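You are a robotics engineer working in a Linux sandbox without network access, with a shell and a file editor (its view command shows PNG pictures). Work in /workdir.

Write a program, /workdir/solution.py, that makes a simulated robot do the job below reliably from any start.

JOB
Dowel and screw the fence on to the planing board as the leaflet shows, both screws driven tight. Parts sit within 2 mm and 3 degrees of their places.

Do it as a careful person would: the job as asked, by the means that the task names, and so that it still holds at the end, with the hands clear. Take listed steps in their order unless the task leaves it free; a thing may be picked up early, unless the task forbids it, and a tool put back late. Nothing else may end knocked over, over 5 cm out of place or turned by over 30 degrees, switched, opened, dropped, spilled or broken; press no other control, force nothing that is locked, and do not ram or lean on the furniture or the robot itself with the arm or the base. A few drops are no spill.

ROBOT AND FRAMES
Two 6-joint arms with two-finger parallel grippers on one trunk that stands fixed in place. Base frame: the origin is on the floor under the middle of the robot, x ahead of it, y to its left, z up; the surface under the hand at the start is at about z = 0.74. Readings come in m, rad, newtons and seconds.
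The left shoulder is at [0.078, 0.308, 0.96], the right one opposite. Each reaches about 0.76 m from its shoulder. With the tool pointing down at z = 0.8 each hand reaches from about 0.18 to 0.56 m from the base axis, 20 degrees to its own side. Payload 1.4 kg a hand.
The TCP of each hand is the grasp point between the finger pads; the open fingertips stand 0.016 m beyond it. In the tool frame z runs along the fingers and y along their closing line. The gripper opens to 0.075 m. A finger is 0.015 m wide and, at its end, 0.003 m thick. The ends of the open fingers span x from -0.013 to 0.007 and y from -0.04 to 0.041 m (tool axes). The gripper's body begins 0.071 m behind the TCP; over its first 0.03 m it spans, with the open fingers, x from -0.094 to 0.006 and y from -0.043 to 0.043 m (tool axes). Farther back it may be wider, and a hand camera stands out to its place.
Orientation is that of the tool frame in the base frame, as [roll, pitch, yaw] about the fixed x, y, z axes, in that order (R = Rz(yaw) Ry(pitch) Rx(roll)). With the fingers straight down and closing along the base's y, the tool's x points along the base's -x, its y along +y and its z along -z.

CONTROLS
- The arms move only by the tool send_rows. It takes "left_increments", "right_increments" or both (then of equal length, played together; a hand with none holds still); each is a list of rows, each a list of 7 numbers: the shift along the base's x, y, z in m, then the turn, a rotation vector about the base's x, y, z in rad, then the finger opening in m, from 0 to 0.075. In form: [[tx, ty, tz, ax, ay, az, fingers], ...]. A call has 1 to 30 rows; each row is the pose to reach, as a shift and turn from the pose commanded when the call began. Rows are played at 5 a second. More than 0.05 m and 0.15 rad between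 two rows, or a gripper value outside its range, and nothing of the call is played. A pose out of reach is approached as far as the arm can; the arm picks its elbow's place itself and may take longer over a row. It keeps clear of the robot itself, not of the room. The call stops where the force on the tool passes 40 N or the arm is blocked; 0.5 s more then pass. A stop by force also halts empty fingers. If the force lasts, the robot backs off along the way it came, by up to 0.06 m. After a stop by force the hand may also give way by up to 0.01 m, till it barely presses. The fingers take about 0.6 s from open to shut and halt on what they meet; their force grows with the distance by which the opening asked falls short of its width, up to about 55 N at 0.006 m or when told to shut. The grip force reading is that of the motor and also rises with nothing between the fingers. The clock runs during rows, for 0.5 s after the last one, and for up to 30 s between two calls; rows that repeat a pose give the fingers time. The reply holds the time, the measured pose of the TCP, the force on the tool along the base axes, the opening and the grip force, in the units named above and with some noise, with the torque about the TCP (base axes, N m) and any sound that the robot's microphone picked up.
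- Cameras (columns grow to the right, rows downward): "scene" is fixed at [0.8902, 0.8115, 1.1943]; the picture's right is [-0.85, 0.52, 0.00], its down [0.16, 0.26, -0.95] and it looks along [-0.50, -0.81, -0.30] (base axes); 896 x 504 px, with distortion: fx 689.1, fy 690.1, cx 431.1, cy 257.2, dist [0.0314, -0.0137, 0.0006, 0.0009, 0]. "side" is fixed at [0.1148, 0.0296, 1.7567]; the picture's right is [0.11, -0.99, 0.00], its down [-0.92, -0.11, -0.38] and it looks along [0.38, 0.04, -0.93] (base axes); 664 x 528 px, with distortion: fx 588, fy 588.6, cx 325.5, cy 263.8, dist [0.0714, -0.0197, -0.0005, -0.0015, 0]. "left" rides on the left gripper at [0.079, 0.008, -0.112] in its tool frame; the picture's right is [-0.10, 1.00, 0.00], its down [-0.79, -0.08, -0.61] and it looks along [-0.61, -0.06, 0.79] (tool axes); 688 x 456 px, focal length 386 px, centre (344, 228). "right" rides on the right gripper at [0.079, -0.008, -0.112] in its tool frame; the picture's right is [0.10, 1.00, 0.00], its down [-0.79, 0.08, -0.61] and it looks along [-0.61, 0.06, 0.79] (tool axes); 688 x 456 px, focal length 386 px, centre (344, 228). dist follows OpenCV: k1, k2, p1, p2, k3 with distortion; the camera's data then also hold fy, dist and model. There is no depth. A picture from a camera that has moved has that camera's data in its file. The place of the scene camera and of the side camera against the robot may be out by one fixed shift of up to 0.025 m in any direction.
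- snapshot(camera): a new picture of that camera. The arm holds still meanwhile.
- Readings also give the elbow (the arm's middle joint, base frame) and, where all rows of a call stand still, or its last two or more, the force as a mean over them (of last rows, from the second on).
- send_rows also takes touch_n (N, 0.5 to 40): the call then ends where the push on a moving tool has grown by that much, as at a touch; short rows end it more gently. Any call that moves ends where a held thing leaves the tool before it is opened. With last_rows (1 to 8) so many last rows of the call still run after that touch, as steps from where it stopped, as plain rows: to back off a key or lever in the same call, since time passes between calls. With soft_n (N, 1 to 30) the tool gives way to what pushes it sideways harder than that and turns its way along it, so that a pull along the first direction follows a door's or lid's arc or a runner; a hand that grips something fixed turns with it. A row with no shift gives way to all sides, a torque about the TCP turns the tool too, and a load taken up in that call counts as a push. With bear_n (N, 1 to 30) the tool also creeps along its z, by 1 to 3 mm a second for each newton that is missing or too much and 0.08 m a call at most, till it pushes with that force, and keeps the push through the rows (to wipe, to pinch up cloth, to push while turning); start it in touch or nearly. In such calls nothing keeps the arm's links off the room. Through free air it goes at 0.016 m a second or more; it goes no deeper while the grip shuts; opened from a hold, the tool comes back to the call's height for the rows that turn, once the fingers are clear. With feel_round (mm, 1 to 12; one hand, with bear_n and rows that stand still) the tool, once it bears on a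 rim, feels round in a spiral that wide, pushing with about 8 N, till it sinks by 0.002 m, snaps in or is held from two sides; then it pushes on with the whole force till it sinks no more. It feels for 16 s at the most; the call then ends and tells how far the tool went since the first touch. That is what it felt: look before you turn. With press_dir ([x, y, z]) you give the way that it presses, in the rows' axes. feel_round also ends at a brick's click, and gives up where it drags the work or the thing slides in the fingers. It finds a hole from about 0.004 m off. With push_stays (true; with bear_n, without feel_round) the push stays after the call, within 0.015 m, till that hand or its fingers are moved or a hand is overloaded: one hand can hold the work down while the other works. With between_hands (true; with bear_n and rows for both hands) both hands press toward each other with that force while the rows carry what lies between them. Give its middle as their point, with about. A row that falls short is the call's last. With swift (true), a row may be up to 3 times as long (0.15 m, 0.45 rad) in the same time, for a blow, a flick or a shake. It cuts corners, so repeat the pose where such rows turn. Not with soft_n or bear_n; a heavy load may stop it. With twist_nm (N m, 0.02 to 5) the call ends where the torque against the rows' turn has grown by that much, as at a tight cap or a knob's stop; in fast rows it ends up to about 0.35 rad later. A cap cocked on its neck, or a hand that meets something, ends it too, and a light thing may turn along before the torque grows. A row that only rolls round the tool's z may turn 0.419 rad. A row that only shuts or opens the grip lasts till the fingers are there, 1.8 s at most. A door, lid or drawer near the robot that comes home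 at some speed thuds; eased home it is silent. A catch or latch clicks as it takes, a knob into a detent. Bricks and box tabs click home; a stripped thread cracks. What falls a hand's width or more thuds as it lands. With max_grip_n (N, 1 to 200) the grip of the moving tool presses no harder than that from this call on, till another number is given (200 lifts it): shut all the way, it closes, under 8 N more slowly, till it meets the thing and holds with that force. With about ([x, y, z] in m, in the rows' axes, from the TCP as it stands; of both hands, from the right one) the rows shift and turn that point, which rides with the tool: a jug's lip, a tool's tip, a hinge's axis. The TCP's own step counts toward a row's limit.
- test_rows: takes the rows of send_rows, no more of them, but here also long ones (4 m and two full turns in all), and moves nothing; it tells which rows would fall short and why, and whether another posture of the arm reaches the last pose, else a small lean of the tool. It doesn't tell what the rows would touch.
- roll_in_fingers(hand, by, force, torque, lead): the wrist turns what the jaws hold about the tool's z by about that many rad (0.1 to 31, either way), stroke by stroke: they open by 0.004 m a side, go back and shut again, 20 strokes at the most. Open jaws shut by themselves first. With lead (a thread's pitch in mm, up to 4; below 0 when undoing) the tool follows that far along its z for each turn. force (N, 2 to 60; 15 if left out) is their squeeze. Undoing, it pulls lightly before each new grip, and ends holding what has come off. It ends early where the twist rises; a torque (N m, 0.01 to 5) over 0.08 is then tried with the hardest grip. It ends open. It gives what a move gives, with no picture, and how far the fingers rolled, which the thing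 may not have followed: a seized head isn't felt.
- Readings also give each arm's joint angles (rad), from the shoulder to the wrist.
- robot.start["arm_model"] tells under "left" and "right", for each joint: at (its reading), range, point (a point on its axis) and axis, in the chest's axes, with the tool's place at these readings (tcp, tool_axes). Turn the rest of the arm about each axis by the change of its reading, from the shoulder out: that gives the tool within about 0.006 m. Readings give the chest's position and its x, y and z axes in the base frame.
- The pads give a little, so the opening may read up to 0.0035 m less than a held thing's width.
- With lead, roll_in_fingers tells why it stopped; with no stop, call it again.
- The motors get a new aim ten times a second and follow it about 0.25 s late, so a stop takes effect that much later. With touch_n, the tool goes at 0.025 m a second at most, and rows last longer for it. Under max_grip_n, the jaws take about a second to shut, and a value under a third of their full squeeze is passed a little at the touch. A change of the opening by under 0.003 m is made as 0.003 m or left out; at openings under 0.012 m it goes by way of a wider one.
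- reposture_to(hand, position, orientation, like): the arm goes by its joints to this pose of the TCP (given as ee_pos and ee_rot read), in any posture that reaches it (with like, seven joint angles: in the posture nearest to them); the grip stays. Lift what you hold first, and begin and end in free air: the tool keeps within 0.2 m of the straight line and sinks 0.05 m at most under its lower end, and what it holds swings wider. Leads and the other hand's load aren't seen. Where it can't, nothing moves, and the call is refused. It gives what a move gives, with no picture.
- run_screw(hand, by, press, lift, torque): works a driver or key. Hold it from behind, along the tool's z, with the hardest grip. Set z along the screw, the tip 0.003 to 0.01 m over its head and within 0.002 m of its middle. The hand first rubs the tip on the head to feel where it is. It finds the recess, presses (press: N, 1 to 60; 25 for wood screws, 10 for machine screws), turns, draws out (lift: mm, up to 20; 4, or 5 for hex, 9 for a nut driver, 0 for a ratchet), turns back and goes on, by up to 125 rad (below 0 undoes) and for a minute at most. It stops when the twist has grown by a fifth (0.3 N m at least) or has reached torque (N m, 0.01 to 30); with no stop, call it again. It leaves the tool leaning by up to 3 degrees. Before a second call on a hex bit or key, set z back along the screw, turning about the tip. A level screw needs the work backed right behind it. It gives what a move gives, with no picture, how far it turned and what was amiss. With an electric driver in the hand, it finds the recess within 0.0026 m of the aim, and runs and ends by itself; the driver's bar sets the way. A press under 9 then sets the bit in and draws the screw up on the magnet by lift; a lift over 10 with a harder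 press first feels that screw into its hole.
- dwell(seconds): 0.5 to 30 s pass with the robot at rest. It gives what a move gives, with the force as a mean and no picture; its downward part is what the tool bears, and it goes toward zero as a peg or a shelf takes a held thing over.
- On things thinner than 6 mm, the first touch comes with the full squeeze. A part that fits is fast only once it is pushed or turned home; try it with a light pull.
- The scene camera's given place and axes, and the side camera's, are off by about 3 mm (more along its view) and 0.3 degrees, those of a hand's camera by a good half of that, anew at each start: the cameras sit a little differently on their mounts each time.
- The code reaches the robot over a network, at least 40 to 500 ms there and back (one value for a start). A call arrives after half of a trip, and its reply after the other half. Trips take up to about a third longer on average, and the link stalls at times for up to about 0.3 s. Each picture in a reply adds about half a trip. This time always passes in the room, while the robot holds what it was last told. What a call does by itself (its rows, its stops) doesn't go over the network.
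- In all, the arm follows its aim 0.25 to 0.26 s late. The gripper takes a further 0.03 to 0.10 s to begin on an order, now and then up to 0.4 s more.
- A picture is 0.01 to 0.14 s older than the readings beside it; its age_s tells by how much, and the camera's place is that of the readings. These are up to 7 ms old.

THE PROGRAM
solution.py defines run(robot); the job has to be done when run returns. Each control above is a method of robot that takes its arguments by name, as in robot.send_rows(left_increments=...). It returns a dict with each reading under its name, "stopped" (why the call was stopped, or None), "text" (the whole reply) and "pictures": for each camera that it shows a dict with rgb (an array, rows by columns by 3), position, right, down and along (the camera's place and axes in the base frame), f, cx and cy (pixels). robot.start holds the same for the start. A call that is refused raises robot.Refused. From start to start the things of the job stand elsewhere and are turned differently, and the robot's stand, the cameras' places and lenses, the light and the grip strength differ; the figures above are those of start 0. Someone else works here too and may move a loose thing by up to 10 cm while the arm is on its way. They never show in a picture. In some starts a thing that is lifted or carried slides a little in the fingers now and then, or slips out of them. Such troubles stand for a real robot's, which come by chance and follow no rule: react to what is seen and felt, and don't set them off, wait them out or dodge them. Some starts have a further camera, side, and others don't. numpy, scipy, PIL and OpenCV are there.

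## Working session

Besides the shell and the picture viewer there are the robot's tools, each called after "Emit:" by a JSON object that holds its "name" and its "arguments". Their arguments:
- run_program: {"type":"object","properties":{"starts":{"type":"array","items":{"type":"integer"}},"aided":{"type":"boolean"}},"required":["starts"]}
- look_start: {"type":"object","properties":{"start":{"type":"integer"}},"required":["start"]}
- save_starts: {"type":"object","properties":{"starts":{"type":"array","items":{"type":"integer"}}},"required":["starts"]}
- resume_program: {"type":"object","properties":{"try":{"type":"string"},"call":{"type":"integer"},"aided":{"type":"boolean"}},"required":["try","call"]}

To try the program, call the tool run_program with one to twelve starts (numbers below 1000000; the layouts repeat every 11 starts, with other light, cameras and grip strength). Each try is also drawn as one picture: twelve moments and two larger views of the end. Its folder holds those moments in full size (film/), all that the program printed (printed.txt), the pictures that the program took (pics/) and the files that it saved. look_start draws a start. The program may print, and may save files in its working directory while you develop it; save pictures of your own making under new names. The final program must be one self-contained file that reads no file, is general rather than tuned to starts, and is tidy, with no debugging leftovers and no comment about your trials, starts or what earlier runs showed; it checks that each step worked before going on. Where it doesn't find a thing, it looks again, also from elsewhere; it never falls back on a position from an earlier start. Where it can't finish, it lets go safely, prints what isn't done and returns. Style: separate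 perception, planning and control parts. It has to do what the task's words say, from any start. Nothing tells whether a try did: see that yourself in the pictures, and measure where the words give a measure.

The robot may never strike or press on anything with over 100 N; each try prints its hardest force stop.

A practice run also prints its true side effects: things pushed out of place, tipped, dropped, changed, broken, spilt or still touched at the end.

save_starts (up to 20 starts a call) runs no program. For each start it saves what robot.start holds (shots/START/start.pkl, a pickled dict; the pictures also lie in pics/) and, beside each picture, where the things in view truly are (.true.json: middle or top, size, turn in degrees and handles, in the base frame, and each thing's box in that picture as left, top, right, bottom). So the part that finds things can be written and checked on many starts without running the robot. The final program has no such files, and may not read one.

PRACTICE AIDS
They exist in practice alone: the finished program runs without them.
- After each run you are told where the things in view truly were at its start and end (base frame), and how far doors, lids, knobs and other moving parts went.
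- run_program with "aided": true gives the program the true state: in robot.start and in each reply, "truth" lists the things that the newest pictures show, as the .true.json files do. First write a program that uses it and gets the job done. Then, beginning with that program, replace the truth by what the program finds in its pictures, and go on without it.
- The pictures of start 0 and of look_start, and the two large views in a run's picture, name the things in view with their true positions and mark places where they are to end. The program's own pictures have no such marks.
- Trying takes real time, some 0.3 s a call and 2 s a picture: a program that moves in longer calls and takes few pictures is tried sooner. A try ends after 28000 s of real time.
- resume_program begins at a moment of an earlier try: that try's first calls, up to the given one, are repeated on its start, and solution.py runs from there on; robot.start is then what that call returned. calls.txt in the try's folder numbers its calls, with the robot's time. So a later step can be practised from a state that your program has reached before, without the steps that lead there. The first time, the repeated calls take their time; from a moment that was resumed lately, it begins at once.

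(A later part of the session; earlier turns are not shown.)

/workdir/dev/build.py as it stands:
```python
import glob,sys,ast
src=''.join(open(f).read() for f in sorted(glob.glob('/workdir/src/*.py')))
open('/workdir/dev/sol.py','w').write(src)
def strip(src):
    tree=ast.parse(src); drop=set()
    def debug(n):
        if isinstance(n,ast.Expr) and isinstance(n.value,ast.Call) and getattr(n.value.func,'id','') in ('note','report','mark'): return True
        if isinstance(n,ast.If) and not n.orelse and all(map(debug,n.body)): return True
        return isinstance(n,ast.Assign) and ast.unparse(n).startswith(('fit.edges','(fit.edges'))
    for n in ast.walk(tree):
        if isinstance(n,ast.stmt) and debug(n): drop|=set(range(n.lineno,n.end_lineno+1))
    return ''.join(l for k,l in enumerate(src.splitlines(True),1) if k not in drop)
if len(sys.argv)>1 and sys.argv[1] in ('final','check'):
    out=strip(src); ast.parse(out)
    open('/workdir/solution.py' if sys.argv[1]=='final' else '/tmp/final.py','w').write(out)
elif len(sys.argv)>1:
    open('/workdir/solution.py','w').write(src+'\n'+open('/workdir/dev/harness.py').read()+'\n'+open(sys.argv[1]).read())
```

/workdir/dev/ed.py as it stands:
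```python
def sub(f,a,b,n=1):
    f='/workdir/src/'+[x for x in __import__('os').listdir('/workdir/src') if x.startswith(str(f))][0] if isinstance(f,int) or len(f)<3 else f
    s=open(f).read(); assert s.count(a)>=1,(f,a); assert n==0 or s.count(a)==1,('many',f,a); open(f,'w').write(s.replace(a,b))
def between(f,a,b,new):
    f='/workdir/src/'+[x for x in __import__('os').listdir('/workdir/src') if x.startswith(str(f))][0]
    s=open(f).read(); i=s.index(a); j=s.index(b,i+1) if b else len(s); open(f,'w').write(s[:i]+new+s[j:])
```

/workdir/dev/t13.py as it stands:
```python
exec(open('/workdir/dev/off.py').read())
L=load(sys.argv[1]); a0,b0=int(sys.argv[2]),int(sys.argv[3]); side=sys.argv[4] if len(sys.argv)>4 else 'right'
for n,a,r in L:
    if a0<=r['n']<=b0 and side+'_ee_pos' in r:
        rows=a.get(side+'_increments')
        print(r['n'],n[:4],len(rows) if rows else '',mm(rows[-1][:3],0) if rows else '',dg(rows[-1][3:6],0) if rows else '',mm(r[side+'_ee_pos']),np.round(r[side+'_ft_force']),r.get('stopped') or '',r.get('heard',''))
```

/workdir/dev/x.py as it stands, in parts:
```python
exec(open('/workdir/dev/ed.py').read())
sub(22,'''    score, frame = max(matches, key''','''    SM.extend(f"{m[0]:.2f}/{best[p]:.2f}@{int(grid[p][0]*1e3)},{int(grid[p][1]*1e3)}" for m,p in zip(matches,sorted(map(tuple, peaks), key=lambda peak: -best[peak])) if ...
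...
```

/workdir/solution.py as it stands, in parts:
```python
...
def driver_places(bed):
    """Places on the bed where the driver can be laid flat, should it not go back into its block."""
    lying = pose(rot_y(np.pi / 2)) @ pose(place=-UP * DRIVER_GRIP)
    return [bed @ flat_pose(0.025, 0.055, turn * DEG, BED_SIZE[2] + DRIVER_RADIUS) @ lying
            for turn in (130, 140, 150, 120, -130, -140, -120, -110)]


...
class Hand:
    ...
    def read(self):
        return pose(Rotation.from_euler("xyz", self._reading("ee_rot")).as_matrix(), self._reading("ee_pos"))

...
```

```bash
cd /workdir; python3 dev/t13.py runs/079_start146 650 660 | cut -c1-120; cat > /tmp/p.py <<'E'
exec(open('/workdir/dev/ed.py').read())
sub(30,''' @ lying
            for turn in (130, 140, 150, 120, -130, -140, -120, -110)]''',''' @ lying for turn in (130, 140, 150, 120)]''')
E
python3 /tmp/p.py; python3 dev/build.py final; python3 dev/lint.py solution.py; grep -n "note(\|report(\|mark(\|print(\|open(\|#" solution.py | grep -v "# ====" | cut -c1-190; cp solution.py final_080.py
```

```text
651 send 26 [ -18.  138. -165.] [-94. -21.  37.] [517.7 -68.2 822.3] [ 1.  1. -2.]  
652 send 5 [ -1.   1. -27.] [-0.  0.  0.] [515.1 -68.1 794.7] [ 0.  1. -3.]  
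653 send 6 [  4.  -3. -13.] [ 0. -0. -1.] [519.1 -68.7 785.5] [-2. -0. -2.]  
654 send 2 [-7.  5. -5.] [2. 2. 0.] [518.6 -67.5 786.2] [ 5.  6. -2.]  
655 send 2 [0. 0. 0.] [0. 0. 0.] [518.1 -67.6 785.7] [ 1.  1. -0.]  
656 send 4 [0. 0. 0.] [0. 0. 0.] [518.2 -67.5 787.6] [-0. -0. -1.]  
657 send 1 [ 0. -1. -1.] [-1.  0.  0.] [518.9 -68.3 787.7] [1. 0. 0.]  
658 send 5 [ 2. -1. 38.] [ 0.  0. -0.] [520.4 -69.2 822.6] [-1. -0. -1.]  
659 send 22 [-219. -313.  162.] [  43.  -21. -122.] [ 303.2 -382.8  989. ] [ 2. -1.  2.]  
undefined self top 828
undefined frame top 828
undefined grid top 828
2860 lines; longest 128 ; over 130: 0 over 120: 53
41:# Geometry
168:# The arm's model: kinematics, and what separates the true pose from the reading
171:# The hand in the tool frame. A finger is given slice by slice: z, thickness, far x. Its near side is flat.
391:# Perception: pictures, and fitting the edges of known shapes to them
489:        self.red[bleached] = np.maximum(self.red[bleached], 0.2)  # Birch loses its red in bright light.
495:        self.walnut &= (self.red > 0.27) | (self.light > -0.35)  # Its sheen is greyish, but not dark.
723:    def footprint(cls, frame, size):
751:# Perception: the things of the job
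754:# Each box has its frame's origin under its middle; a dowel's is in its middle, with x along it.
771:# The driver's frame has its origin in the bit's tip and z up its shaft.
927:        best = max(frames, key=lambda frame: tops[Plan.footprint(frame, self.size)].sum())
1052:    odd = np.clip(ndimage.median_filter(flat, (1, 81)) - flat, 0, 0.3) * usable  # The grain and the step run along y.
1144:    TOOL_CORNER = (flat_pose(0.7, -0.35, 0), (0.4, 0.45), 0.24)  # Kept clear of until the tall tools have been seen.
1150:        self.filled = {}  # For each hole with a dowel: how far that may stand out.
1154:        self.wall = -0.48  # How far the arms may go to the right; it grows with the bench that is seen.
1169:        self.clutter[Plan.footprint(frame, box.size + 0.014)] = 0
1300:            heights[Plan.footprint(frame, DOWEL_SIZE + 0.024) & (heights < 0.02)] = 0
1304:            covered = Plan.footprint(frame, np.array([*size[:2], 0]))
1329:# Planning: room for the hands, routes, viewpoints and grips
1590:    taken = (space.heights > fence[2, 3] - TABLE + 0.013) & ~Plan.footprint(fence, FENCE_SIZE + 0.01)
1591:    return not any(taken[Plan.footprint(place, FENCE_SIZE)].any() for place in places)
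1739:# Control: one arm
1766:    LEAD = np.array([0.088, 15.1 * DEG])  # With its command farther ahead than this, the arm counts as blocked.
1982:# Control: both arms at the bench
1988:    # The near and the far area that each arm's camera searches.
2236:# The job
2836:        except Exception as trouble:  # A computation that fails on an odd picture is a mishap like any other.
2837:            print(f"Trouble: {trouble}.")
2860:    print(f"Not done: {', '.join(undone)}." if undone else "The fence is dowelled and screwed on.")
```

Emit:
{"name": "run_program", "arguments": {"starts": [300,301,302,303,304,305,306,307,308,309,310]}}

```text
start 300: the program ran to its end; ended at 1125 s after 728 calls; force stops 6, the hardest at 46 N; side effects: none; picture: runs/080_start300/film.png
truly, at the start (base frame, m): rebated birch bed middle [0.495, -0.13, 0.752], turned 88.0 degrees; walnut fence middle [0.678, 0.076, 0.751], turned -175.0 degrees; wooden dowel middle [0.681, -0.075, 0.744], turned 74.0 degrees; wooden dowel middle [0.544, 0.108, 0.744], turned -156.0 degrees; wood screw middle [0.465, 0.071, 0.763], turned 10.0 degrees; wood screw middle [0.494, 0.076, 0.763], turned 10.0 degrees; walnut peg middle [0.455, 0.321, 0.765], turned 90.0 degrees; walnut peg middle [0.455, 0.289, 0.765], turned 90.0 degrees; walnut peg middle [0.455, 0.257, 0.765], turned 90.0 degrees; peg block middle [0.455, 0.273, 0.751], turned -90.0 degrees; electric cross screwdriver middle [0.617, -0.371, 0.899], turned 0.0 degrees; walnut peg middle [0.455, 0.225, 0.765], turned 90.0 degrees; way bar (green end pushed in: it drives in; red: o middle [0.617, -0.376, 0.848], slid to 0.005 (shut -0.005, open 0.005); screw stand middle [0.45, 0.068, 0.756], turned 10.0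 degrees; electric cross screwdriver shaft middle [0.617, -0.37, 0.795], turned to 0.0 degrees (shut 0.0, open 360.0); tool block middle [0.66, -0.37, 0.775], turned 0.0 degrees
truly, at the end (base frame, m): rebated birch bed middle [0.494, -0.129, 0.752], turned 88.0 degrees; walnut fence middle [0.516, -0.214, 0.775], turned 178.0 degrees; wooden dowel middle [0.569, -0.216, 0.763], turned 8.0 degrees; wooden dowel middle [0.463, -0.213, 0.763], turned 127.0 degrees; wood screw middle [0.496, -0.214, 0.768], turned 31.0 degrees; wood screw middle [0.536, -0.215, 0.768], turned 115.0 degrees; walnut peg middle [0.455, 0.321, 0.765], turned 90.0 degrees; walnut peg middle [0.455, 0.289, 0.765], turned 90.0 degrees; walnut peg middle [0.455, 0.257, 0.765], turned 90.0 degrees; peg block middle [0.455, 0.273, 0.751], turned -90.0 degrees; walnut peg middle [0.455, 0.225, 0.765], turned 90.0 degrees; electric cross screwdriver middle [0.62, -0.369, 0.899], turned 1.0 degrees; way bar (green end pushed in: it drives in; red: o middle [0.619, -0.374, 0.848], slid to 0.005 (shut -0.005, open 0.005); electric cross screwdriver shaft middle [0.618, -0.369, 0.795], turned to -5116.8 degrees (shut 0.0, open 360.0); screw stand middle [0.446, 0.068, 0.756], turned 10.0 degrees; tenoned rail middle [0.635, 0.297, 0.756], turned -91.0 degrees
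truly, parts that move: way bar (green end pushed in: it drives in; red: o slides from -5 (shut) to 5 (open) mm: 5 at the start, 5 to 5 on the way, 5 at the end; electric cross screwdriver shaft turns from 0 (shut) to 360 (open) degrees: 0 at the start, -5117.1 to 0 on the way, -5116.8 at the end
Trouble: the right arm's move was cut short (stopped in row 5 (right hand): the arm was blocked; the commanded pose is now the measured one).
The fence is dowelled and screwed on.

start 301: the program ran to its end; ended at 1131 s after 792 calls; force stops 10, the hardest at 51 N; side effects: none; picture: runs/080_start301/film.png
truly, at the start (base frame, m): rebated birch bed middle [0.466, -0.182, 0.752], turned 94.0 degrees; walnut fence middle [0.623, 0.063, 0.751], turned -22.0 degrees; wooden dowel middle [0.333, -0.022, 0.744], turned -166.0 degrees; wooden dowel middle [0.66, -0.018, 0.744], turned 33.0 degrees; wood screw middle [0.446, 0.055, 0.763], turned -27.0 degrees; wood screw middle [0.473, 0.042, 0.763], turned -27.0 degrees; walnut peg middle [0.405, 0.321, 0.765], turned 90.0 degrees; walnut peg middle [0.405, 0.289, 0.765], turned 90.0 degrees; walnut peg middle [0.405, 0.257, 0.765], turned 90.0 degrees; peg block middle [0.405, 0.273, 0.751], turned -90.0 degrees; electric cross screwdriver middle [0.567, -0.371, 0.899], turned 0.0 degrees; walnut peg middle [0.405, 0.225, 0.765], turned 90.0 degrees; way bar (green end pushed in: it drives in; red: o middle [0.567, -0.376, 0.848], slid to 0.005 (shut -0.005, open 0.005); electric cross screwdriver shaft middle [0.567, -0.37, 0.795], turned to 0.0 degrees (shut 0.0, open 360.0); screw stand middle [0.432, 0.062, 0.756], turned -27.0 degrees; cross screwdriver middle [0.651, -0.37, 0.841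], turned 0.0 degrees
truly, at the end (base frame, m): rebated birch bed middle [0.51, -0.19, 0.752], turned 95.0 degrees; walnut fence middle [0.542, -0.273, 0.775], turned 5.0 degrees; wooden dowel middle [0.489, -0.277, 0.763], turned 19.0 degrees; wooden dowel middle [0.594, -0.269, 0.763], turned -149.0 degrees; wood screw middle [0.522, -0.275, 0.768], turned -29.0 degrees; wood screw middle [0.562, -0.271, 0.768], turned -65.0 degrees; walnut peg middle [0.405, 0.321, 0.765], turned 90.0 degrees; walnut peg middle [0.405, 0.289, 0.765], turned 90.0 degrees; walnut peg middle [0.405, 0.257, 0.765], turned 90.0 degrees; electric cross screwdriver middle [0.57, -0.37, 0.899], turned 10.0 degrees; peg block middle [0.405, 0.273, 0.751], turned -90.0 degrees; walnut peg middle [0.405, 0.225, 0.765], turned 90.0 degrees; way bar (green end pushed in: it drives in; red: o middle [0.57, -0.375, 0.848], slid to 0.005 (shut -0.005, open 0.005); electric cross screwdriver shaft middle [0.568, -0.37, 0.795], turned to -5262.7 degrees (shut 0.0, open 360.0); cross screwdriver middle [0.651, -0.37, 0.841], turned 0.0 degrees; tenoned rail middle [0.585, 0.297, 0.756], turned -91.0 degrees
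truly, parts that move: way bar (green end pushed in: it drives in; red: o slides from -5 (shut) to 5 (open) mm: 5 at the start, 5 to 5 on the way, 5 at the end; electric cross screwdriver shaft turns from 0 (shut) to 360 (open) degrees: 0 at the start, -5262.7 to 0 on the way, -5262.7 at the end
Trouble: the dowel lies badly.
The fence is dowelled and screwed on.

start 302: the program ran to its end; ended at 932 s after 637 calls; force stops 5, the hardest at 42 N; side effects: none; picture: runs/080_start302/film.png
truly, at the start (base frame, m): rebated birch bed middle [0.433, -0.188, 0.752], turned 91.0 degrees; walnut fence middle [0.661, 0.059, 0.751], turned -10.0 degrees; wooden dowel middle [0.575, -0.013, 0.744], turned 151.0 degrees; wooden dowel middle [0.646, 0.117, 0.744], turned 131.0 degrees; wood screw middle [0.483, 0.035, 0.763], turned 3.0 degrees; wood screw middle [0.513, 0.036, 0.763], turned 3.0 degrees; walnut peg middle [0.405, 0.321, 0.765], turned 90.0 degrees; electric cross screwdriver middle [0.567, -0.371, 0.899], turned 0.0 degrees; walnut peg middle [0.405, 0.289, 0.765], turned 90.0 degrees; walnut peg middle [0.405, 0.257, 0.765], turned 90.0 degrees; peg block middle [0.405, 0.273, 0.751], turned -90.0 degrees; walnut peg middle [0.405, 0.225, 0.765], turned 90.0 degrees; screw stand middle [0.468, 0.033, 0.756], turned 3.0 degrees; cross screwdriver middle [0.651, -0.37, 0.841], turned 0.0 degrees; tool block middle [0.61, -0.37, 0.775], turned 0.0 degrees; tenoned rail middle [0.585, 0.297, 0.756], turned -91.0 degrees
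truly, at the end (base frame, m): rebated birch bed middle [0.433, -0.185, 0.752], turned 91.0 degrees; walnut fence middle [0.46, -0.27, 0.775], turned 1.0 degrees; wooden dowel middle [0.407, -0.271, 0.763], turned -39.0 degrees; wooden dowel middle [0.513, -0.268, 0.763], turned 2.0 degrees; wood screw middle [0.44, -0.27, 0.768], turned -61.0 degrees; wood screw middle [0.48, -0.269, 0.768], turned -45.0 degrees; walnut peg middle [0.405, 0.321, 0.765], turned 90.0 degrees; walnut peg middle [0.405, 0.289, 0.765], turned 90.0 degrees; electric cross screwdriver middle [0.566, -0.368, 0.899], turned 1.0 degrees; walnut peg middle [0.405, 0.257, 0.765], turned 90.0 degrees; peg block middle [0.405, 0.273, 0.751], turned -90.0 degrees; walnut peg middle [0.405, 0.225, 0.765], turned 90.0 degrees; way bar (green end pushed in: it drives in; red: o middle [0.566, -0.374, 0.849], slid to 0.005 (shut -0.005, open 0.005); electric cross screwdriver shaft middle [0.567, -0.37, 0.795], turned to -5249.5 degrees (shut 0.0, open 360.0); cross screwdriver middle [0.651, -0.37, 0.841], turned 0.0 degrees; tool block middle [0.61, -0.37, 0.775], turned 0.0 degrees
truly, parts that move: way bar (green end pushed in: it drives in; red: o slides from -5 (shut) to 5 (open) mm: 5 at the start, 5 to 5 on the way, 5 at the end; electric cross screwdriver shaft turns from 0 (shut) to 360 (open) degrees: 0 at the start, -5249.7 to 0.1 on the way, -5249.5 at the end
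The fence is dowelled and screwed on.

start 303: the program ran to its end; ended at 1005 s after 667 calls; force stops 4, the hardest at 48 N; side effects: none; picture: runs/080_start303/film.png
truly, at the start (base frame, m): rebated birch bed middle [0.45, 0.013, 0.752], turned 84.0 degrees; walnut fence middle [0.648, 0.022, 0.751], turned -89.0 degrees; wooden dowel middle [0.591, 0.223, 0.744], turned 53.0 degrees; wooden dowel middle [0.599, 0.06, 0.744], turned -106.0 degrees; wood screw middle [0.457, 0.198, 0.763], turned 5.0 degrees; wood screw middle [0.487, 0.2, 0.763], turned 5.0 degrees; screw stand middle [0.442, 0.196, 0.756], turned 5.0 degrees; walnut peg middle [0.405, 0.375, 0.765], turned 90.0 degrees; walnut peg middle [0.405, 0.407, 0.765], turned 90.0 degrees; walnut peg middle [0.405, 0.439, 0.765], turned 90.0 degrees; peg block middle [0.405, 0.423, 0.751], turned -90.0 degrees; electric cross screwdriver middle [0.567, -0.221, 0.899], turned 0.0 degrees; slotted stile middle [0.525, 0.31, 0.756], turned 1.0 degrees; walnut peg middle [0.405, 0.471, 0.765], turned 90.0 degrees; way bar (green end pushed in: it drives in; red: o middle [0.567, -0.226, 0.848], slid to 0.005 (shut -0.005, open 0.005); electric cross screwdriver shaft middle [0.567, -0.22, 0.795], turned to 0.0 degrees (shut 0.0, open 360.0)
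truly, at the end (base frame, m): rebated birch bed middle [0.451, 0.012, 0.752], turned 84.0 degrees; walnut fence middle [0.467, -0.075, 0.775], turned -6.0 degrees; wooden dowel middle [0.414, -0.069, 0.763], turned 170.0 degrees; wooden dowel middle [0.519, -0.081, 0.763], turned 172.0 degrees; wood screw middle [0.447, -0.073, 0.768], turned 65.0 degrees; wood screw middle [0.487, -0.077, 0.768], turned -83.0 degrees; walnut peg middle [0.405, 0.375, 0.765], turned 90.0 degrees; walnut peg middle [0.405, 0.407, 0.765], turned 90.0 degrees; peg block middle [0.405, 0.423, 0.751], turned -90.0 degrees; electric cross screwdriver middle [0.567, -0.219, 0.899], turned 1.0 degrees; screw stand middle [0.441, 0.194, 0.756], turned 3.0 degrees; slotted stile middle [0.525, 0.31, 0.756], turned 1.0 degrees; way bar (green end pushed in: it drives in; red: o middle [0.567, -0.224, 0.849], slid to 0.005 (shut -0.005, open 0.005); tenoned rail middle [0.585, 0.378, 0.756], turned -89.0 degrees; electric cross screwdriver shaft middle [0.567, -0.22, 0.795], turned to -5220.3 degrees (shut 0.0, open 360.0); tenoned rail middle [0.585, 0.447, 0.756], turned -91.0 degrees
truly, parts that move: way bar (green end pushed in: it drives in; red: o slides from -5 (shut) to 5 (open) mm: 5 at the start, 5 to 5 on the way, 5 at the end; electric cross screwdriver shaft turns from 0 (shut) to 360 (open) degrees: 0 at the start, -5221.3 to 0.1 on the way, -5220.3 at the end
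The fence is dowelled and screwed on.

start 304: the program ran to its end; ended at 1019 s after 661 calls; force stops 5, the hardest at 46 N; side effects: none; picture: runs/080_start304/film.png
truly, at the start (base frame, m): rebated birch bed middle [0.49, -0.086, 0.752], turned 94.0 degrees; walnut fence middle [0.657, 0.101, 0.751], turned 6.0 degrees; wooden dowel middle [0.501, 0.151, 0.744], turned 77.0 degrees; wooden dowel middle [0.645, -0.072, 0.744], turned 63.0 degrees; wood screw middle [0.501, 0.085, 0.763], turned 2.0 degrees; wood screw middle [0.531, 0.086, 0.763], turned 2.0 degrees; walnut peg middle [0.455, 0.275, 0.765], turned 90.0 degrees; walnut peg middle [0.455, 0.307, 0.765], turned 90.0 degrees; screw stand middle [0.486, 0.084, 0.756], turned 2.0 degrees; walnut peg middle [0.455, 0.339, 0.765], turned 90.0 degrees; peg block middle [0.455, 0.323, 0.751], turned -90.0 degrees; walnut peg middle [0.455, 0.371, 0.765], turned 90.0 degrees; slotted stile middle [0.575, 0.21, 0.756], turned 1.0 degrees; tenoned rail middle [0.635, 0.278, 0.756], turned -89.0 degrees; electric cross screwdriver middle [0.617, -0.321, 0.899], turned 0.0 degrees; tenoned rail middle [0.635, 0.347, 0.756], turned -91.0 degrees
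truly, at the end (base frame, m): rebated birch bed middle [0.491, -0.086, 0.752], turned 94.0 degrees; walnut fence middle [0.522, -0.169, 0.775], turned 4.0 degrees; wooden dowel middle [0.469, -0.173, 0.763], turned 98.0 degrees; wooden dowel middle [0.575, -0.166, 0.764], turned -144.0 degrees; wood screw middle [0.502, -0.171, 0.768], turned -5.0 degrees; wood screw middle [0.542, -0.168, 0.768], turned -31.0 degrees; peg block middle [0.455, 0.323, 0.751], turned -90.0 degrees; walnut peg middle [0.455, 0.275, 0.765], turned 90.0 degrees; electric cross screwdriver middle [0.615, -0.317, 0.899], turned 1.0 degrees; way bar (green end pushed in: it drives in; red: o middle [0.616, -0.323, 0.849], slid to 0.005 (shut -0.005, open 0.005); electric cross screwdriver shaft middle [0.617, -0.319, 0.795], turned to -5294.0 degrees (shut 0.0, open 360.0); slotted stile middle [0.575, 0.21, 0.756], turned 1.0 degrees; tenoned rail middle [0.635, 0.347, 0.756], turned -91.0 degrees; tenoned rail middle [0.635, 0.278, 0.756], turned -89.0 degrees; tool block middle [0.66, -0.32, 0.775], turned 0.0 degrees; cross screwdriver middle [0.701, -0.32, 0.841], turned 0.0 degrees
truly, parts that move: way bar (green end pushed in: it drives in; red: o slides from -5 (shut) to 5 (open) mm: 5 at the start, 5 to 5 on the way, 5 at the end; electric cross screwdriver shaft turns from 0 (shut) to 360 (open) degrees: 0 at the start, -5294 to 0 on the way, -5294 at the end
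Trouble: the left arm's move was cut short (stopped in row 2 (left hand): the held thing left the tool; the commanded pose is now the measured one).
The fence is dowelled and screwed on.

start 305: the program ran to its end; ended at 965 s after 589 calls; force stops 5, the hardest at 46 N; side effects: none; picture: runs/080_start305/film.png
truly, at the start (base frame, m): rebated birch bed middle [0.46, -0.131, 0.752], turned 89.0 degrees; walnut fence middle [0.635, 0.087, 0.751], turned 180.0 degrees; wooden dowel middle [0.496, 0.128, 0.744], turned 168.0 degrees; wooden dowel middle [0.673, 0.026, 0.744], turned -153.0 degrees; wood screw middle [0.473, 0.036, 0.763], turned 2.0 degrees; wood screw middle [0.503, 0.037, 0.763], turned 2.0 degrees; walnut peg middle [0.405, 0.275, 0.765], turned 90.0 degrees; walnut peg middle [0.405, 0.307, 0.765], turned 90.0 degrees; screw stand middle [0.458, 0.035, 0.756], turned 2.0 degrees; walnut peg middle [0.405, 0.339, 0.765], turned 90.0 degrees; peg block middle [0.405, 0.323, 0.751], turned -90.0 degrees; electric cross screwdriver middle [0.567, -0.321, 0.899], turned 0.0 degrees; slotted stile middle [0.525, 0.21, 0.756], turned 1.0 degrees; walnut peg middle [0.405, 0.371, 0.765], turned 90.0 degrees; tenoned rail middle [0.585, 0.278, 0.756], turned -89.0 degrees; tool block middle [0.61, -0.32, 0.775], turned 0.0 degrees
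truly, at the end (base frame, m): rebated birch bed middle [0.459, -0.129, 0.752], turned 89.0 degrees; walnut fence middle [0.482, -0.215, 0.775], turned 179.0 degrees; wooden dowel middle [0.429, -0.214, 0.763], turned 108.0 degrees; wooden dowel middle [0.535, -0.216, 0.763], turned 155.0 degrees; wood screw middle [0.463, -0.214, 0.768], turned -24.0 degrees; wood screw middle [0.503, -0.215, 0.768], turned -115.0 degrees; walnut peg middle [0.405, 0.371, 0.765], turned 90.0 degrees; peg block middle [0.405, 0.323, 0.751], turned -90.0 degrees; walnut peg middle [0.405, 0.275, 0.765], turned 90.0 degrees; electric cross screwdriver middle [0.566, -0.319, 0.899], turned 0.0 degrees; way bar (green end pushed in: it drives in; red: o middle [0.566, -0.324, 0.848], slid to 0.005 (shut -0.005, open 0.005); electric cross screwdriver shaft middle [0.567, -0.319, 0.795], turned to -5329.5 degrees (shut 0.0, open 360.0); slotted stile middle [0.525, 0.21, 0.756], turned 1.0 degrees; tenoned rail middle [0.585, 0.347, 0.756], turned -91.0 degrees; cross screwdriver middle [0.651, -0.32, 0.841], turned 0.0 degrees; tenoned rail middle [0.585, 0.278, 0.756], turned -89.0 degrees
truly, parts that move: way bar (green end pushed in: it drives in; red: o slides from -5 (shut) to 5 (open) mm: 5 at the start, 5 to 5 on the way, 5 at the end; electric cross screwdriver shaft turns from 0 (shut) to 360 (open) degrees: 0 at the start, -5329.5 to 0 on the way, -5329.5 at the end
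The fence is dowelled and screwed on.

start 306: the program ran to its end; ended at 1024 s after 596 calls; force stops 5, the hardest at 44 N; side effects: none; picture: runs/080_start306/film.png
truly, at the start (base frame, m): rebated birch bed middle [0.443, -0.07, 0.752], turned 85.0 degrees; walnut fence middle [0.773, 0.116, 0.751], turned -38.0 degrees; wooden dowel middle [0.624, -0.034, 0.744], turned 15.0 degrees; wooden dowel middle [0.558, 0.175, 0.744], turned -10.0 degrees; wood screw middle [0.481, 0.126, 0.763], turned 8.0 degrees; wood screw middle [0.511, 0.131, 0.763], turned 8.0 degrees; electric cross screwdriver middle [0.567, -0.271, 0.899], turned 0.0 degrees; walnut peg middle [0.405, 0.421, 0.765], turned 90.0 degrees; walnut peg middle [0.405, 0.389, 0.765], turned 90.0 degrees; way bar (green end pushed in: it drives in; red: o middle [0.567, -0.276, 0.848], slid to 0.005 (shut -0.005, open 0.005); walnut peg middle [0.405, 0.357, 0.765], turned 90.0 degrees; peg block middle [0.405, 0.373, 0.751], turned -90.0 degrees; walnut peg middle [0.405, 0.325, 0.765], turned 90.0 degrees; electric cross screwdriver shaft middle [0.567, -0.27, 0.795], turned to 0.0 degrees (shut 0.0, open 360.0); cross screwdriver middle [0.651, -0.27, 0.841], turned 0.0 degrees; tool block middle [0.61, -0.27, 0.775], turned 0.0 degrees
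truly, at the end (base frame, m): rebated birch bed middle [0.442, -0.068, 0.752], turned 85.0 degrees; walnut fence middle [0.46, -0.155, 0.775], turned -5.0 degrees; wooden dowel middle [0.513, -0.159, 0.763], turned -175.0 degrees; wooden dowel middle [0.407, -0.151, 0.763], turned -144.0 degrees; wood screw middle [0.44, -0.153, 0.768], turned -60.0 degrees; wood screw middle [0.48, -0.157, 0.768], turned -92.0 degrees; walnut peg middle [0.405, 0.389, 0.765], turned 90.0 degrees; walnut peg middle [0.405, 0.357, 0.765], turned 90.0 degrees; walnut peg middle [0.405, 0.421, 0.765], turned 90.0 degrees; walnut peg middle [0.405, 0.325, 0.765], turned 90.0 degrees; peg block middle [0.405, 0.373, 0.751], turned -90.0 degrees; electric cross screwdriver middle [0.57, -0.27, 0.899], turned 1.0 degrees; way bar (green end pushed in: it drives in; red: o middle [0.569, -0.275, 0.848], slid to 0.005 (shut -0.005, open 0.005); electric cross screwdriver shaft middle [0.568, -0.27, 0.795], turned to -5401.8 degrees (shut 0.0, open 360.0); slotted stile middle [0.525, 0.26, 0.756], turned 1.0 degrees; tenoned rail middle [0.585, 0.397, 0.756], turned -91.0 degrees
truly, parts that move: way bar (green end pushed in: it drives in; red: o slides from -5 (shut) to 5 (open) mm: 5 at the start, 5 to 5 on the way, 5 at the end; electric cross screwdriver shaft turns from 0 (shut) to 360 (open) degrees: 0 at the start, -5402.6 to 0 on the way, -5401.8 at the end
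The fence is dowelled and screwed on.

start 307: the program ran to its end; ended at 879 s after 601 calls; force stops 5, the hardest at 49 N; side effects: none; picture: runs/080_start307/film.png
truly, at the start (base frame, m): rebated birch bed middle [0.461, -0.191, 0.752], turned 79.0 degrees; walnut fence middle [0.579, 0.031, 0.751], turned 169.0 degrees; wooden dowel middle [0.607, -0.219, 0.744], turned -20.0 degrees; wooden dowel middle [0.719, -0.066, 0.744], turned 171.0 degrees; wood screw middle [0.471, 0.019, 0.763], turned 1.0 degrees; electric cross screwdriver middle [0.567, -0.421, 0.899], turned 0.0 degrees; way bar (green end pushed in: it drives in; red: o middle [0.567, -0.426, 0.848], slid to 0.005 (shut -0.005, open 0.005); walnut peg middle [0.405, 0.271, 0.765], turned 90.0 degrees; electric cross screwdriver shaft middle [0.567, -0.42, 0.795], turned to 0.0 degrees (shut 0.0, open 360.0); walnut peg middle [0.405, 0.239, 0.765], turned 90.0 degrees; walnut peg middle [0.405, 0.207, 0.765], turned 90.0 degrees; peg block middle [0.405, 0.223, 0.751], turned -90.0 degrees; cross screwdriver middle [0.651, -0.42, 0.841], turned 0.0 degrees; tool block middle [0.61, -0.42, 0.775], turned 0.0 degrees; walnut peg middle [0.405, 0.175, 0.765], turned 90.0 degrees; tenoned rail middle [0.585, 0.247, 0.756], turned -91.0 degrees
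truly, at the end (base frame, m): rebated birch bed middle [0.46, -0.19, 0.752], turned 79.0 degrees; walnut fence middle [0.469, -0.279, 0.775], turned 169.0 degrees; wooden dowel middle [0.417, -0.269, 0.764], turned 130.0 degrees; wooden dowel middle [0.521, -0.289, 0.763], turned -43.0 degrees; wood screw middle [0.449, -0.275, 0.768], turned -3.0 degrees; wood screw middle [0.488, -0.283, 0.768], turned 75.0 degrees; walnut peg middle [0.405, 0.271, 0.765], turned 90.0 degrees; electric cross screwdriver middle [0.564, -0.42, 0.899], turned 3.0 degrees; walnut peg middle [0.405, 0.239, 0.765], turned 90.0 degrees; way bar (green end pushed in: it drives in; red: o middle [0.566, -0.425, 0.848], slid to 0.005 (shut -0.005, open 0.005); walnut peg middle [0.405, 0.207, 0.765], turned 90.0 degrees; peg block middle [0.405, 0.223, 0.751], turned -90.0 degrees; walnut peg middle [0.405, 0.175, 0.765], turned 90.0 degrees; electric cross screwdriver shaft middle [0.567, -0.42, 0.795], turned to -5161.3 degrees (shut 0.0, open 360.0); cross screwdriver middle [0.651, -0.42, 0.841], turned 0.0 degrees; tool block middle [0.609, -0.42, 0.775], turned 0.0 degrees
truly, parts that move: way bar (green end pushed in: it drives in; red: o slides from -5 (shut) to 5 (open) mm: 5 at the start, 5 to 5 on the way, 5 at the end; electric cross screwdriver shaft turns from 0 (shut) to 360 (open) degrees: 0 at the start, -5161.3 to 0 on the way, -5161.3 at the end
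The fence is dowelled and screwed on.

start 308: the program ran to its end; ended at 886 s after 624 calls; force stops 5, the hardest at 50 N; side effects: none; picture: runs/080_start308/film.png
truly, at the start (base frame, m): rebated birch bed middle [0.449, -0.182, 0.752], turned 95.0 degrees; walnut fence middle [0.638, 0.02, 0.751], turned -179.0 degrees; wooden dowel middle [0.609, -0.084, 0.744], turned 139.0 degrees; wooden dowel middle [0.605, 0.083, 0.744], turned 42.0 degrees; wood screw middle [0.443, 0.083, 0.763], turned 11.0 degrees; wood screw middle [0.473, 0.088, 0.763], turned 11.0 degrees; walnut peg middle [0.405, 0.321, 0.765], turned 90.0 degrees; walnut peg middle [0.405, 0.289, 0.765], turned 90.0 degrees; electric cross screwdriver middle [0.567, -0.371, 0.899], turned 0.0 degrees; walnut peg middle [0.405, 0.257, 0.765], turned 90.0 degrees; peg block middle [0.405, 0.273, 0.751], turned -90.0 degrees; walnut peg middle [0.405, 0.225, 0.765], turned 90.0 degrees; cross screwdriver middle [0.651, -0.37, 0.841], turned 0.0 degrees; tool block middle [0.61, -0.37, 0.775], turned 0.0 degrees; screw stand middle [0.429, 0.079, 0.756], turned 11.0 degrees; tenoned rail middle [0.585, 0.297, 0.756], turned -91.0 degrees
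truly, at the end (base frame, m): rebated birch bed middle [0.448, -0.18, 0.752], turned 95.0 degrees; walnut fence middle [0.48, -0.263, 0.775], turned -175.0 degrees; wooden dowel middle [0.533, -0.258, 0.763], turned 131.0 degrees; wooden dowel middle [0.427, -0.267, 0.763], turned 139.0 degrees; wood screw middle [0.46, -0.265, 0.768], turned 6.0 degrees; wood screw middle [0.5, -0.261, 0.768], turned 146.0 degrees; walnut peg middle [0.405, 0.321, 0.765], turned 90.0 degrees; walnut peg middle [0.405, 0.289, 0.765], turned 90.0 degrees; walnut peg middle [0.405, 0.257, 0.765], turned 90.0 degrees; electric cross screwdriver middle [0.565, -0.369, 0.899], turned 12.0 degrees; peg block middle [0.405, 0.273, 0.751], turned -90.0 degrees; walnut peg middle [0.405, 0.225, 0.765], turned 90.0 degrees; way bar (green end pushed in: it drives in; red: o middle [0.567, -0.374, 0.849], slid to 0.005 (shut -0.005, open 0.005); electric cross screwdriver shaft middle [0.567, -0.37, 0.795], turned to -5199.6 degrees (shut 0.0, open 360.0); tenoned rail middle [0.585, 0.297, 0.756], turned -91.0 degrees; cross screwdriver middle [0.651, -0.37, 0.841], turned 0.0 degrees
truly, parts that move: way bar (green end pushed in: it drives in; red: o slides from -5 (shut) to 5 (open) mm: 5 at the start, 5 to 5 on the way, 5 at the end; electric cross screwdriver shaft turns from 0 (shut) to 360 (open) degrees: 0 at the start, -5199.7 to 0 on the way, -5199.6 at the end
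The fence is dowelled and screwed on.

start 309: the program ran to its end; ended at 882 s after 652 calls; force stops 5, the hardest at 42 N; side effects: none; picture: runs/080_start309/film.png
truly, at the start (base frame, m): rebated birch bed middle [0.47, -0.165, 0.752], turned 90.0 degrees; walnut fence middle [0.652, 0.048, 0.751], turned 56.0 degrees; wooden dowel middle [0.593, -0.059, 0.744], turned -145.0 degrees; wooden dowel middle [0.509, -0.008, 0.744], turned 62.0 degrees; wood screw middle [0.503, 0.072, 0.763], turned -13.0 degrees; wood screw middle [0.532, 0.065, 0.763], turned -13.0 degrees; walnut peg middle [0.405, 0.321, 0.765], turned 90.0 degrees; walnut peg middle [0.405, 0.289, 0.765], turned 90.0 degrees; electric cross screwdriver middle [0.567, -0.371, 0.899], turned 0.0 degrees; walnut peg middle [0.405, 0.257, 0.765], turned 90.0 degrees; peg block middle [0.405, 0.273, 0.751], turned -90.0 degrees; way bar (green end pushed in: it drives in; red: o middle [0.567, -0.376, 0.848], slid to 0.005 (shut -0.005, open 0.005); walnut peg middle [0.405, 0.225, 0.765], turned 90.0 degrees; electric cross screwdriver shaft middle [0.567, -0.37, 0.795], turned to 0.0 degrees (shut 0.0, open 360.0); cross screwdriver middle [0.651, -0.37, 0.841], turned 0.0 degrees; tool block middle [0.61, -0.37, 0.775], turned 0.0 degrees
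truly, at the end (base frame, m): rebated birch bed middle [0.471, -0.163, 0.752], turned 90.0 degrees; walnut fence middle [0.496, -0.248, 0.775], turned 0.0 degrees; wood screw middle [0.476, -0.248, 0.768], turned -135.0 degrees; wood screw middle [0.516, -0.248, 0.768], turned -179.0 degrees; walnut peg middle [0.405, 0.321, 0.765], turned 90.0 degrees; walnut peg middle [0.405, 0.289, 0.765], turned 90.0 degrees; electric cross screwdriver middle [0.565, -0.369, 0.899], turned 8.0 degrees; walnut peg middle [0.405, 0.257, 0.765], turned 90.0 degrees; peg block middle [0.405, 0.273, 0.751], turned -90.0 degrees; walnut peg middle [0.405, 0.225, 0.765], turned 90.0 degrees; way bar (green end pushed in: it drives in; red: o middle [0.567, -0.374, 0.849], slid to 0.005 (shut -0.005, open 0.005); electric cross screwdriver shaft middle [0.567, -0.37, 0.795], turned to -5944.0 degrees (shut 0.0, open 360.0); cross screwdriver middle [0.651, -0.37, 0.841], turned 0.0 degrees; tenoned rail middle [0.585, 0.297, 0.756], turned -91.0 degrees; tool block middle [0.61, -0.37, 0.775], turned 0.0 degrees; slotted stile middle [0.525, 0.16, 0.756], turned 1.0 degrees
truly, parts that move: way bar (green end pushed in: it drives in; red: o slides from -5 (shut) to 5 (open) mm: 5 at the start, 5 to 5 on the way, 5 at the end; electric cross screwdriver shaft turns from 0 (shut) to 360 (open) degrees: 0 at the start, -5944 to 0.3 on the way, -5944 at the end
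The fence is dowelled and screwed on.

start 310: the program ran to its end; ended at 977 s after 712 calls; force stops 5, the hardest at 46 N; side effects: none; picture: runs/080_start310/film.png
truly, at the start (base frame, m): rebated birch bed middle [0.498, -0.112, 0.752], turned 92.0 degrees; walnut fence middle [0.658, -0.045, 0.751], turned -97.0 degrees; wooden dowel middle [0.386, 0.113, 0.744], turned -49.0 degrees; wooden dowel middle [0.625, 0.141, 0.744], turned 142.0 degrees; wood screw middle [0.504, 0.104, 0.763], turned 8.0 degrees; wood screw middle [0.533, 0.108, 0.763], turned 8.0 degrees; walnut peg middle [0.455, 0.371, 0.765], turned 90.0 degrees; walnut peg middle [0.455, 0.339, 0.765], turned 90.0 degrees; walnut peg middle [0.455, 0.307, 0.765], turned 90.0 degrees; peg block middle [0.455, 0.323, 0.751], turned -90.0 degrees; walnut peg middle [0.455, 0.275, 0.765], turned 90.0 degrees; screw stand middle [0.489, 0.102, 0.756], turned 8.0 degrees; electric cross screwdriver middle [0.617, -0.321, 0.899], turned 0.0 degrees; tenoned rail middle [0.635, 0.347, 0.756], turned -91.0 degrees
truly, at the end (base frame, m): rebated birch bed middle [0.499, -0.111, 0.752], turned 92.0 degrees; walnut fence middle [0.527, -0.195, 0.775], turned -178.0 degrees; wooden dowel middle [0.474, -0.197, 0.763], turned 80.0 degrees; wooden dowel middle [0.58, -0.193, 0.763], turned -27.0 degrees; wood screw middle [0.507, -0.196, 0.768], turned 138.0 degrees; wood screw middle [0.547, -0.194, 0.768], turned 106.0 degrees; walnut peg middle [0.455, 0.371, 0.765], turned 90.0 degrees; walnut peg middle [0.455, 0.339, 0.765], turned 90.0 degrees; walnut peg middle [0.455, 0.307, 0.765], turned 90.0 degrees; peg block middle [0.455, 0.323, 0.751], turned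 -90.0 degrees; walnut peg middle [0.455, 0.275, 0.765], turned 90.0 degrees; electric cross screwdriver middle [0.62, -0.319, 0.899], turned 0.0 degrees; way bar (green end pushed in: it drives in; red: o middle [0.619, -0.324, 0.848], slid to 0.005 (shut -0.005, open 0.005); electric cross screwdriver shaft middle [0.618, -0.32, 0.795], turned to -5283.2 degrees (shut 0.0, open 360.0); slotted stile middle [0.575, 0.21, 0.756], turned 1.0 degrees; screw stand middle [0.486, 0.099, 0.756], turned 5.0 degrees
truly, parts that move: way bar (green end pushed in: it drives in; red: o slides from -5 (shut) to 5 (open) mm: 5 at the start, 5 to 5 on the way, 5 at the end; electric cross screwdriver shaft turns from 0 (shut) to 360 (open) degrees: 0 at the start, -5283.2 to 0 on the way, -5283.2 at the end
The fence is dowelled and screwed on.
```

```bash
cd /workdir && cmp solution.py final_080.py && echo same && wc -l solution.py && python3 -m py_compile solution.py && echo compiled && grep -nE "open\(|truth|pickle|imwrite|np\.load|np\.save|debug|start [0-9]|trial" solution.py | head -20; ls runs | tail -15; ls runs/080_start301 runs/080_start309
```

```text
same
2860 solution.py
compiled
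077_start152
077_start230
078_start146
079_start146
080_start300
080_start301
080_start302
080_start303
080_start304
080_start305
080_start306
080_start307
080_start308
080_start309
080_start310
runs/080_start301:
calls.txt
film
film.png
pics
printed.txt
solution.py

runs/080_start309:
calls.txt
film
film.png
pics
printed.txt
solution.py
```

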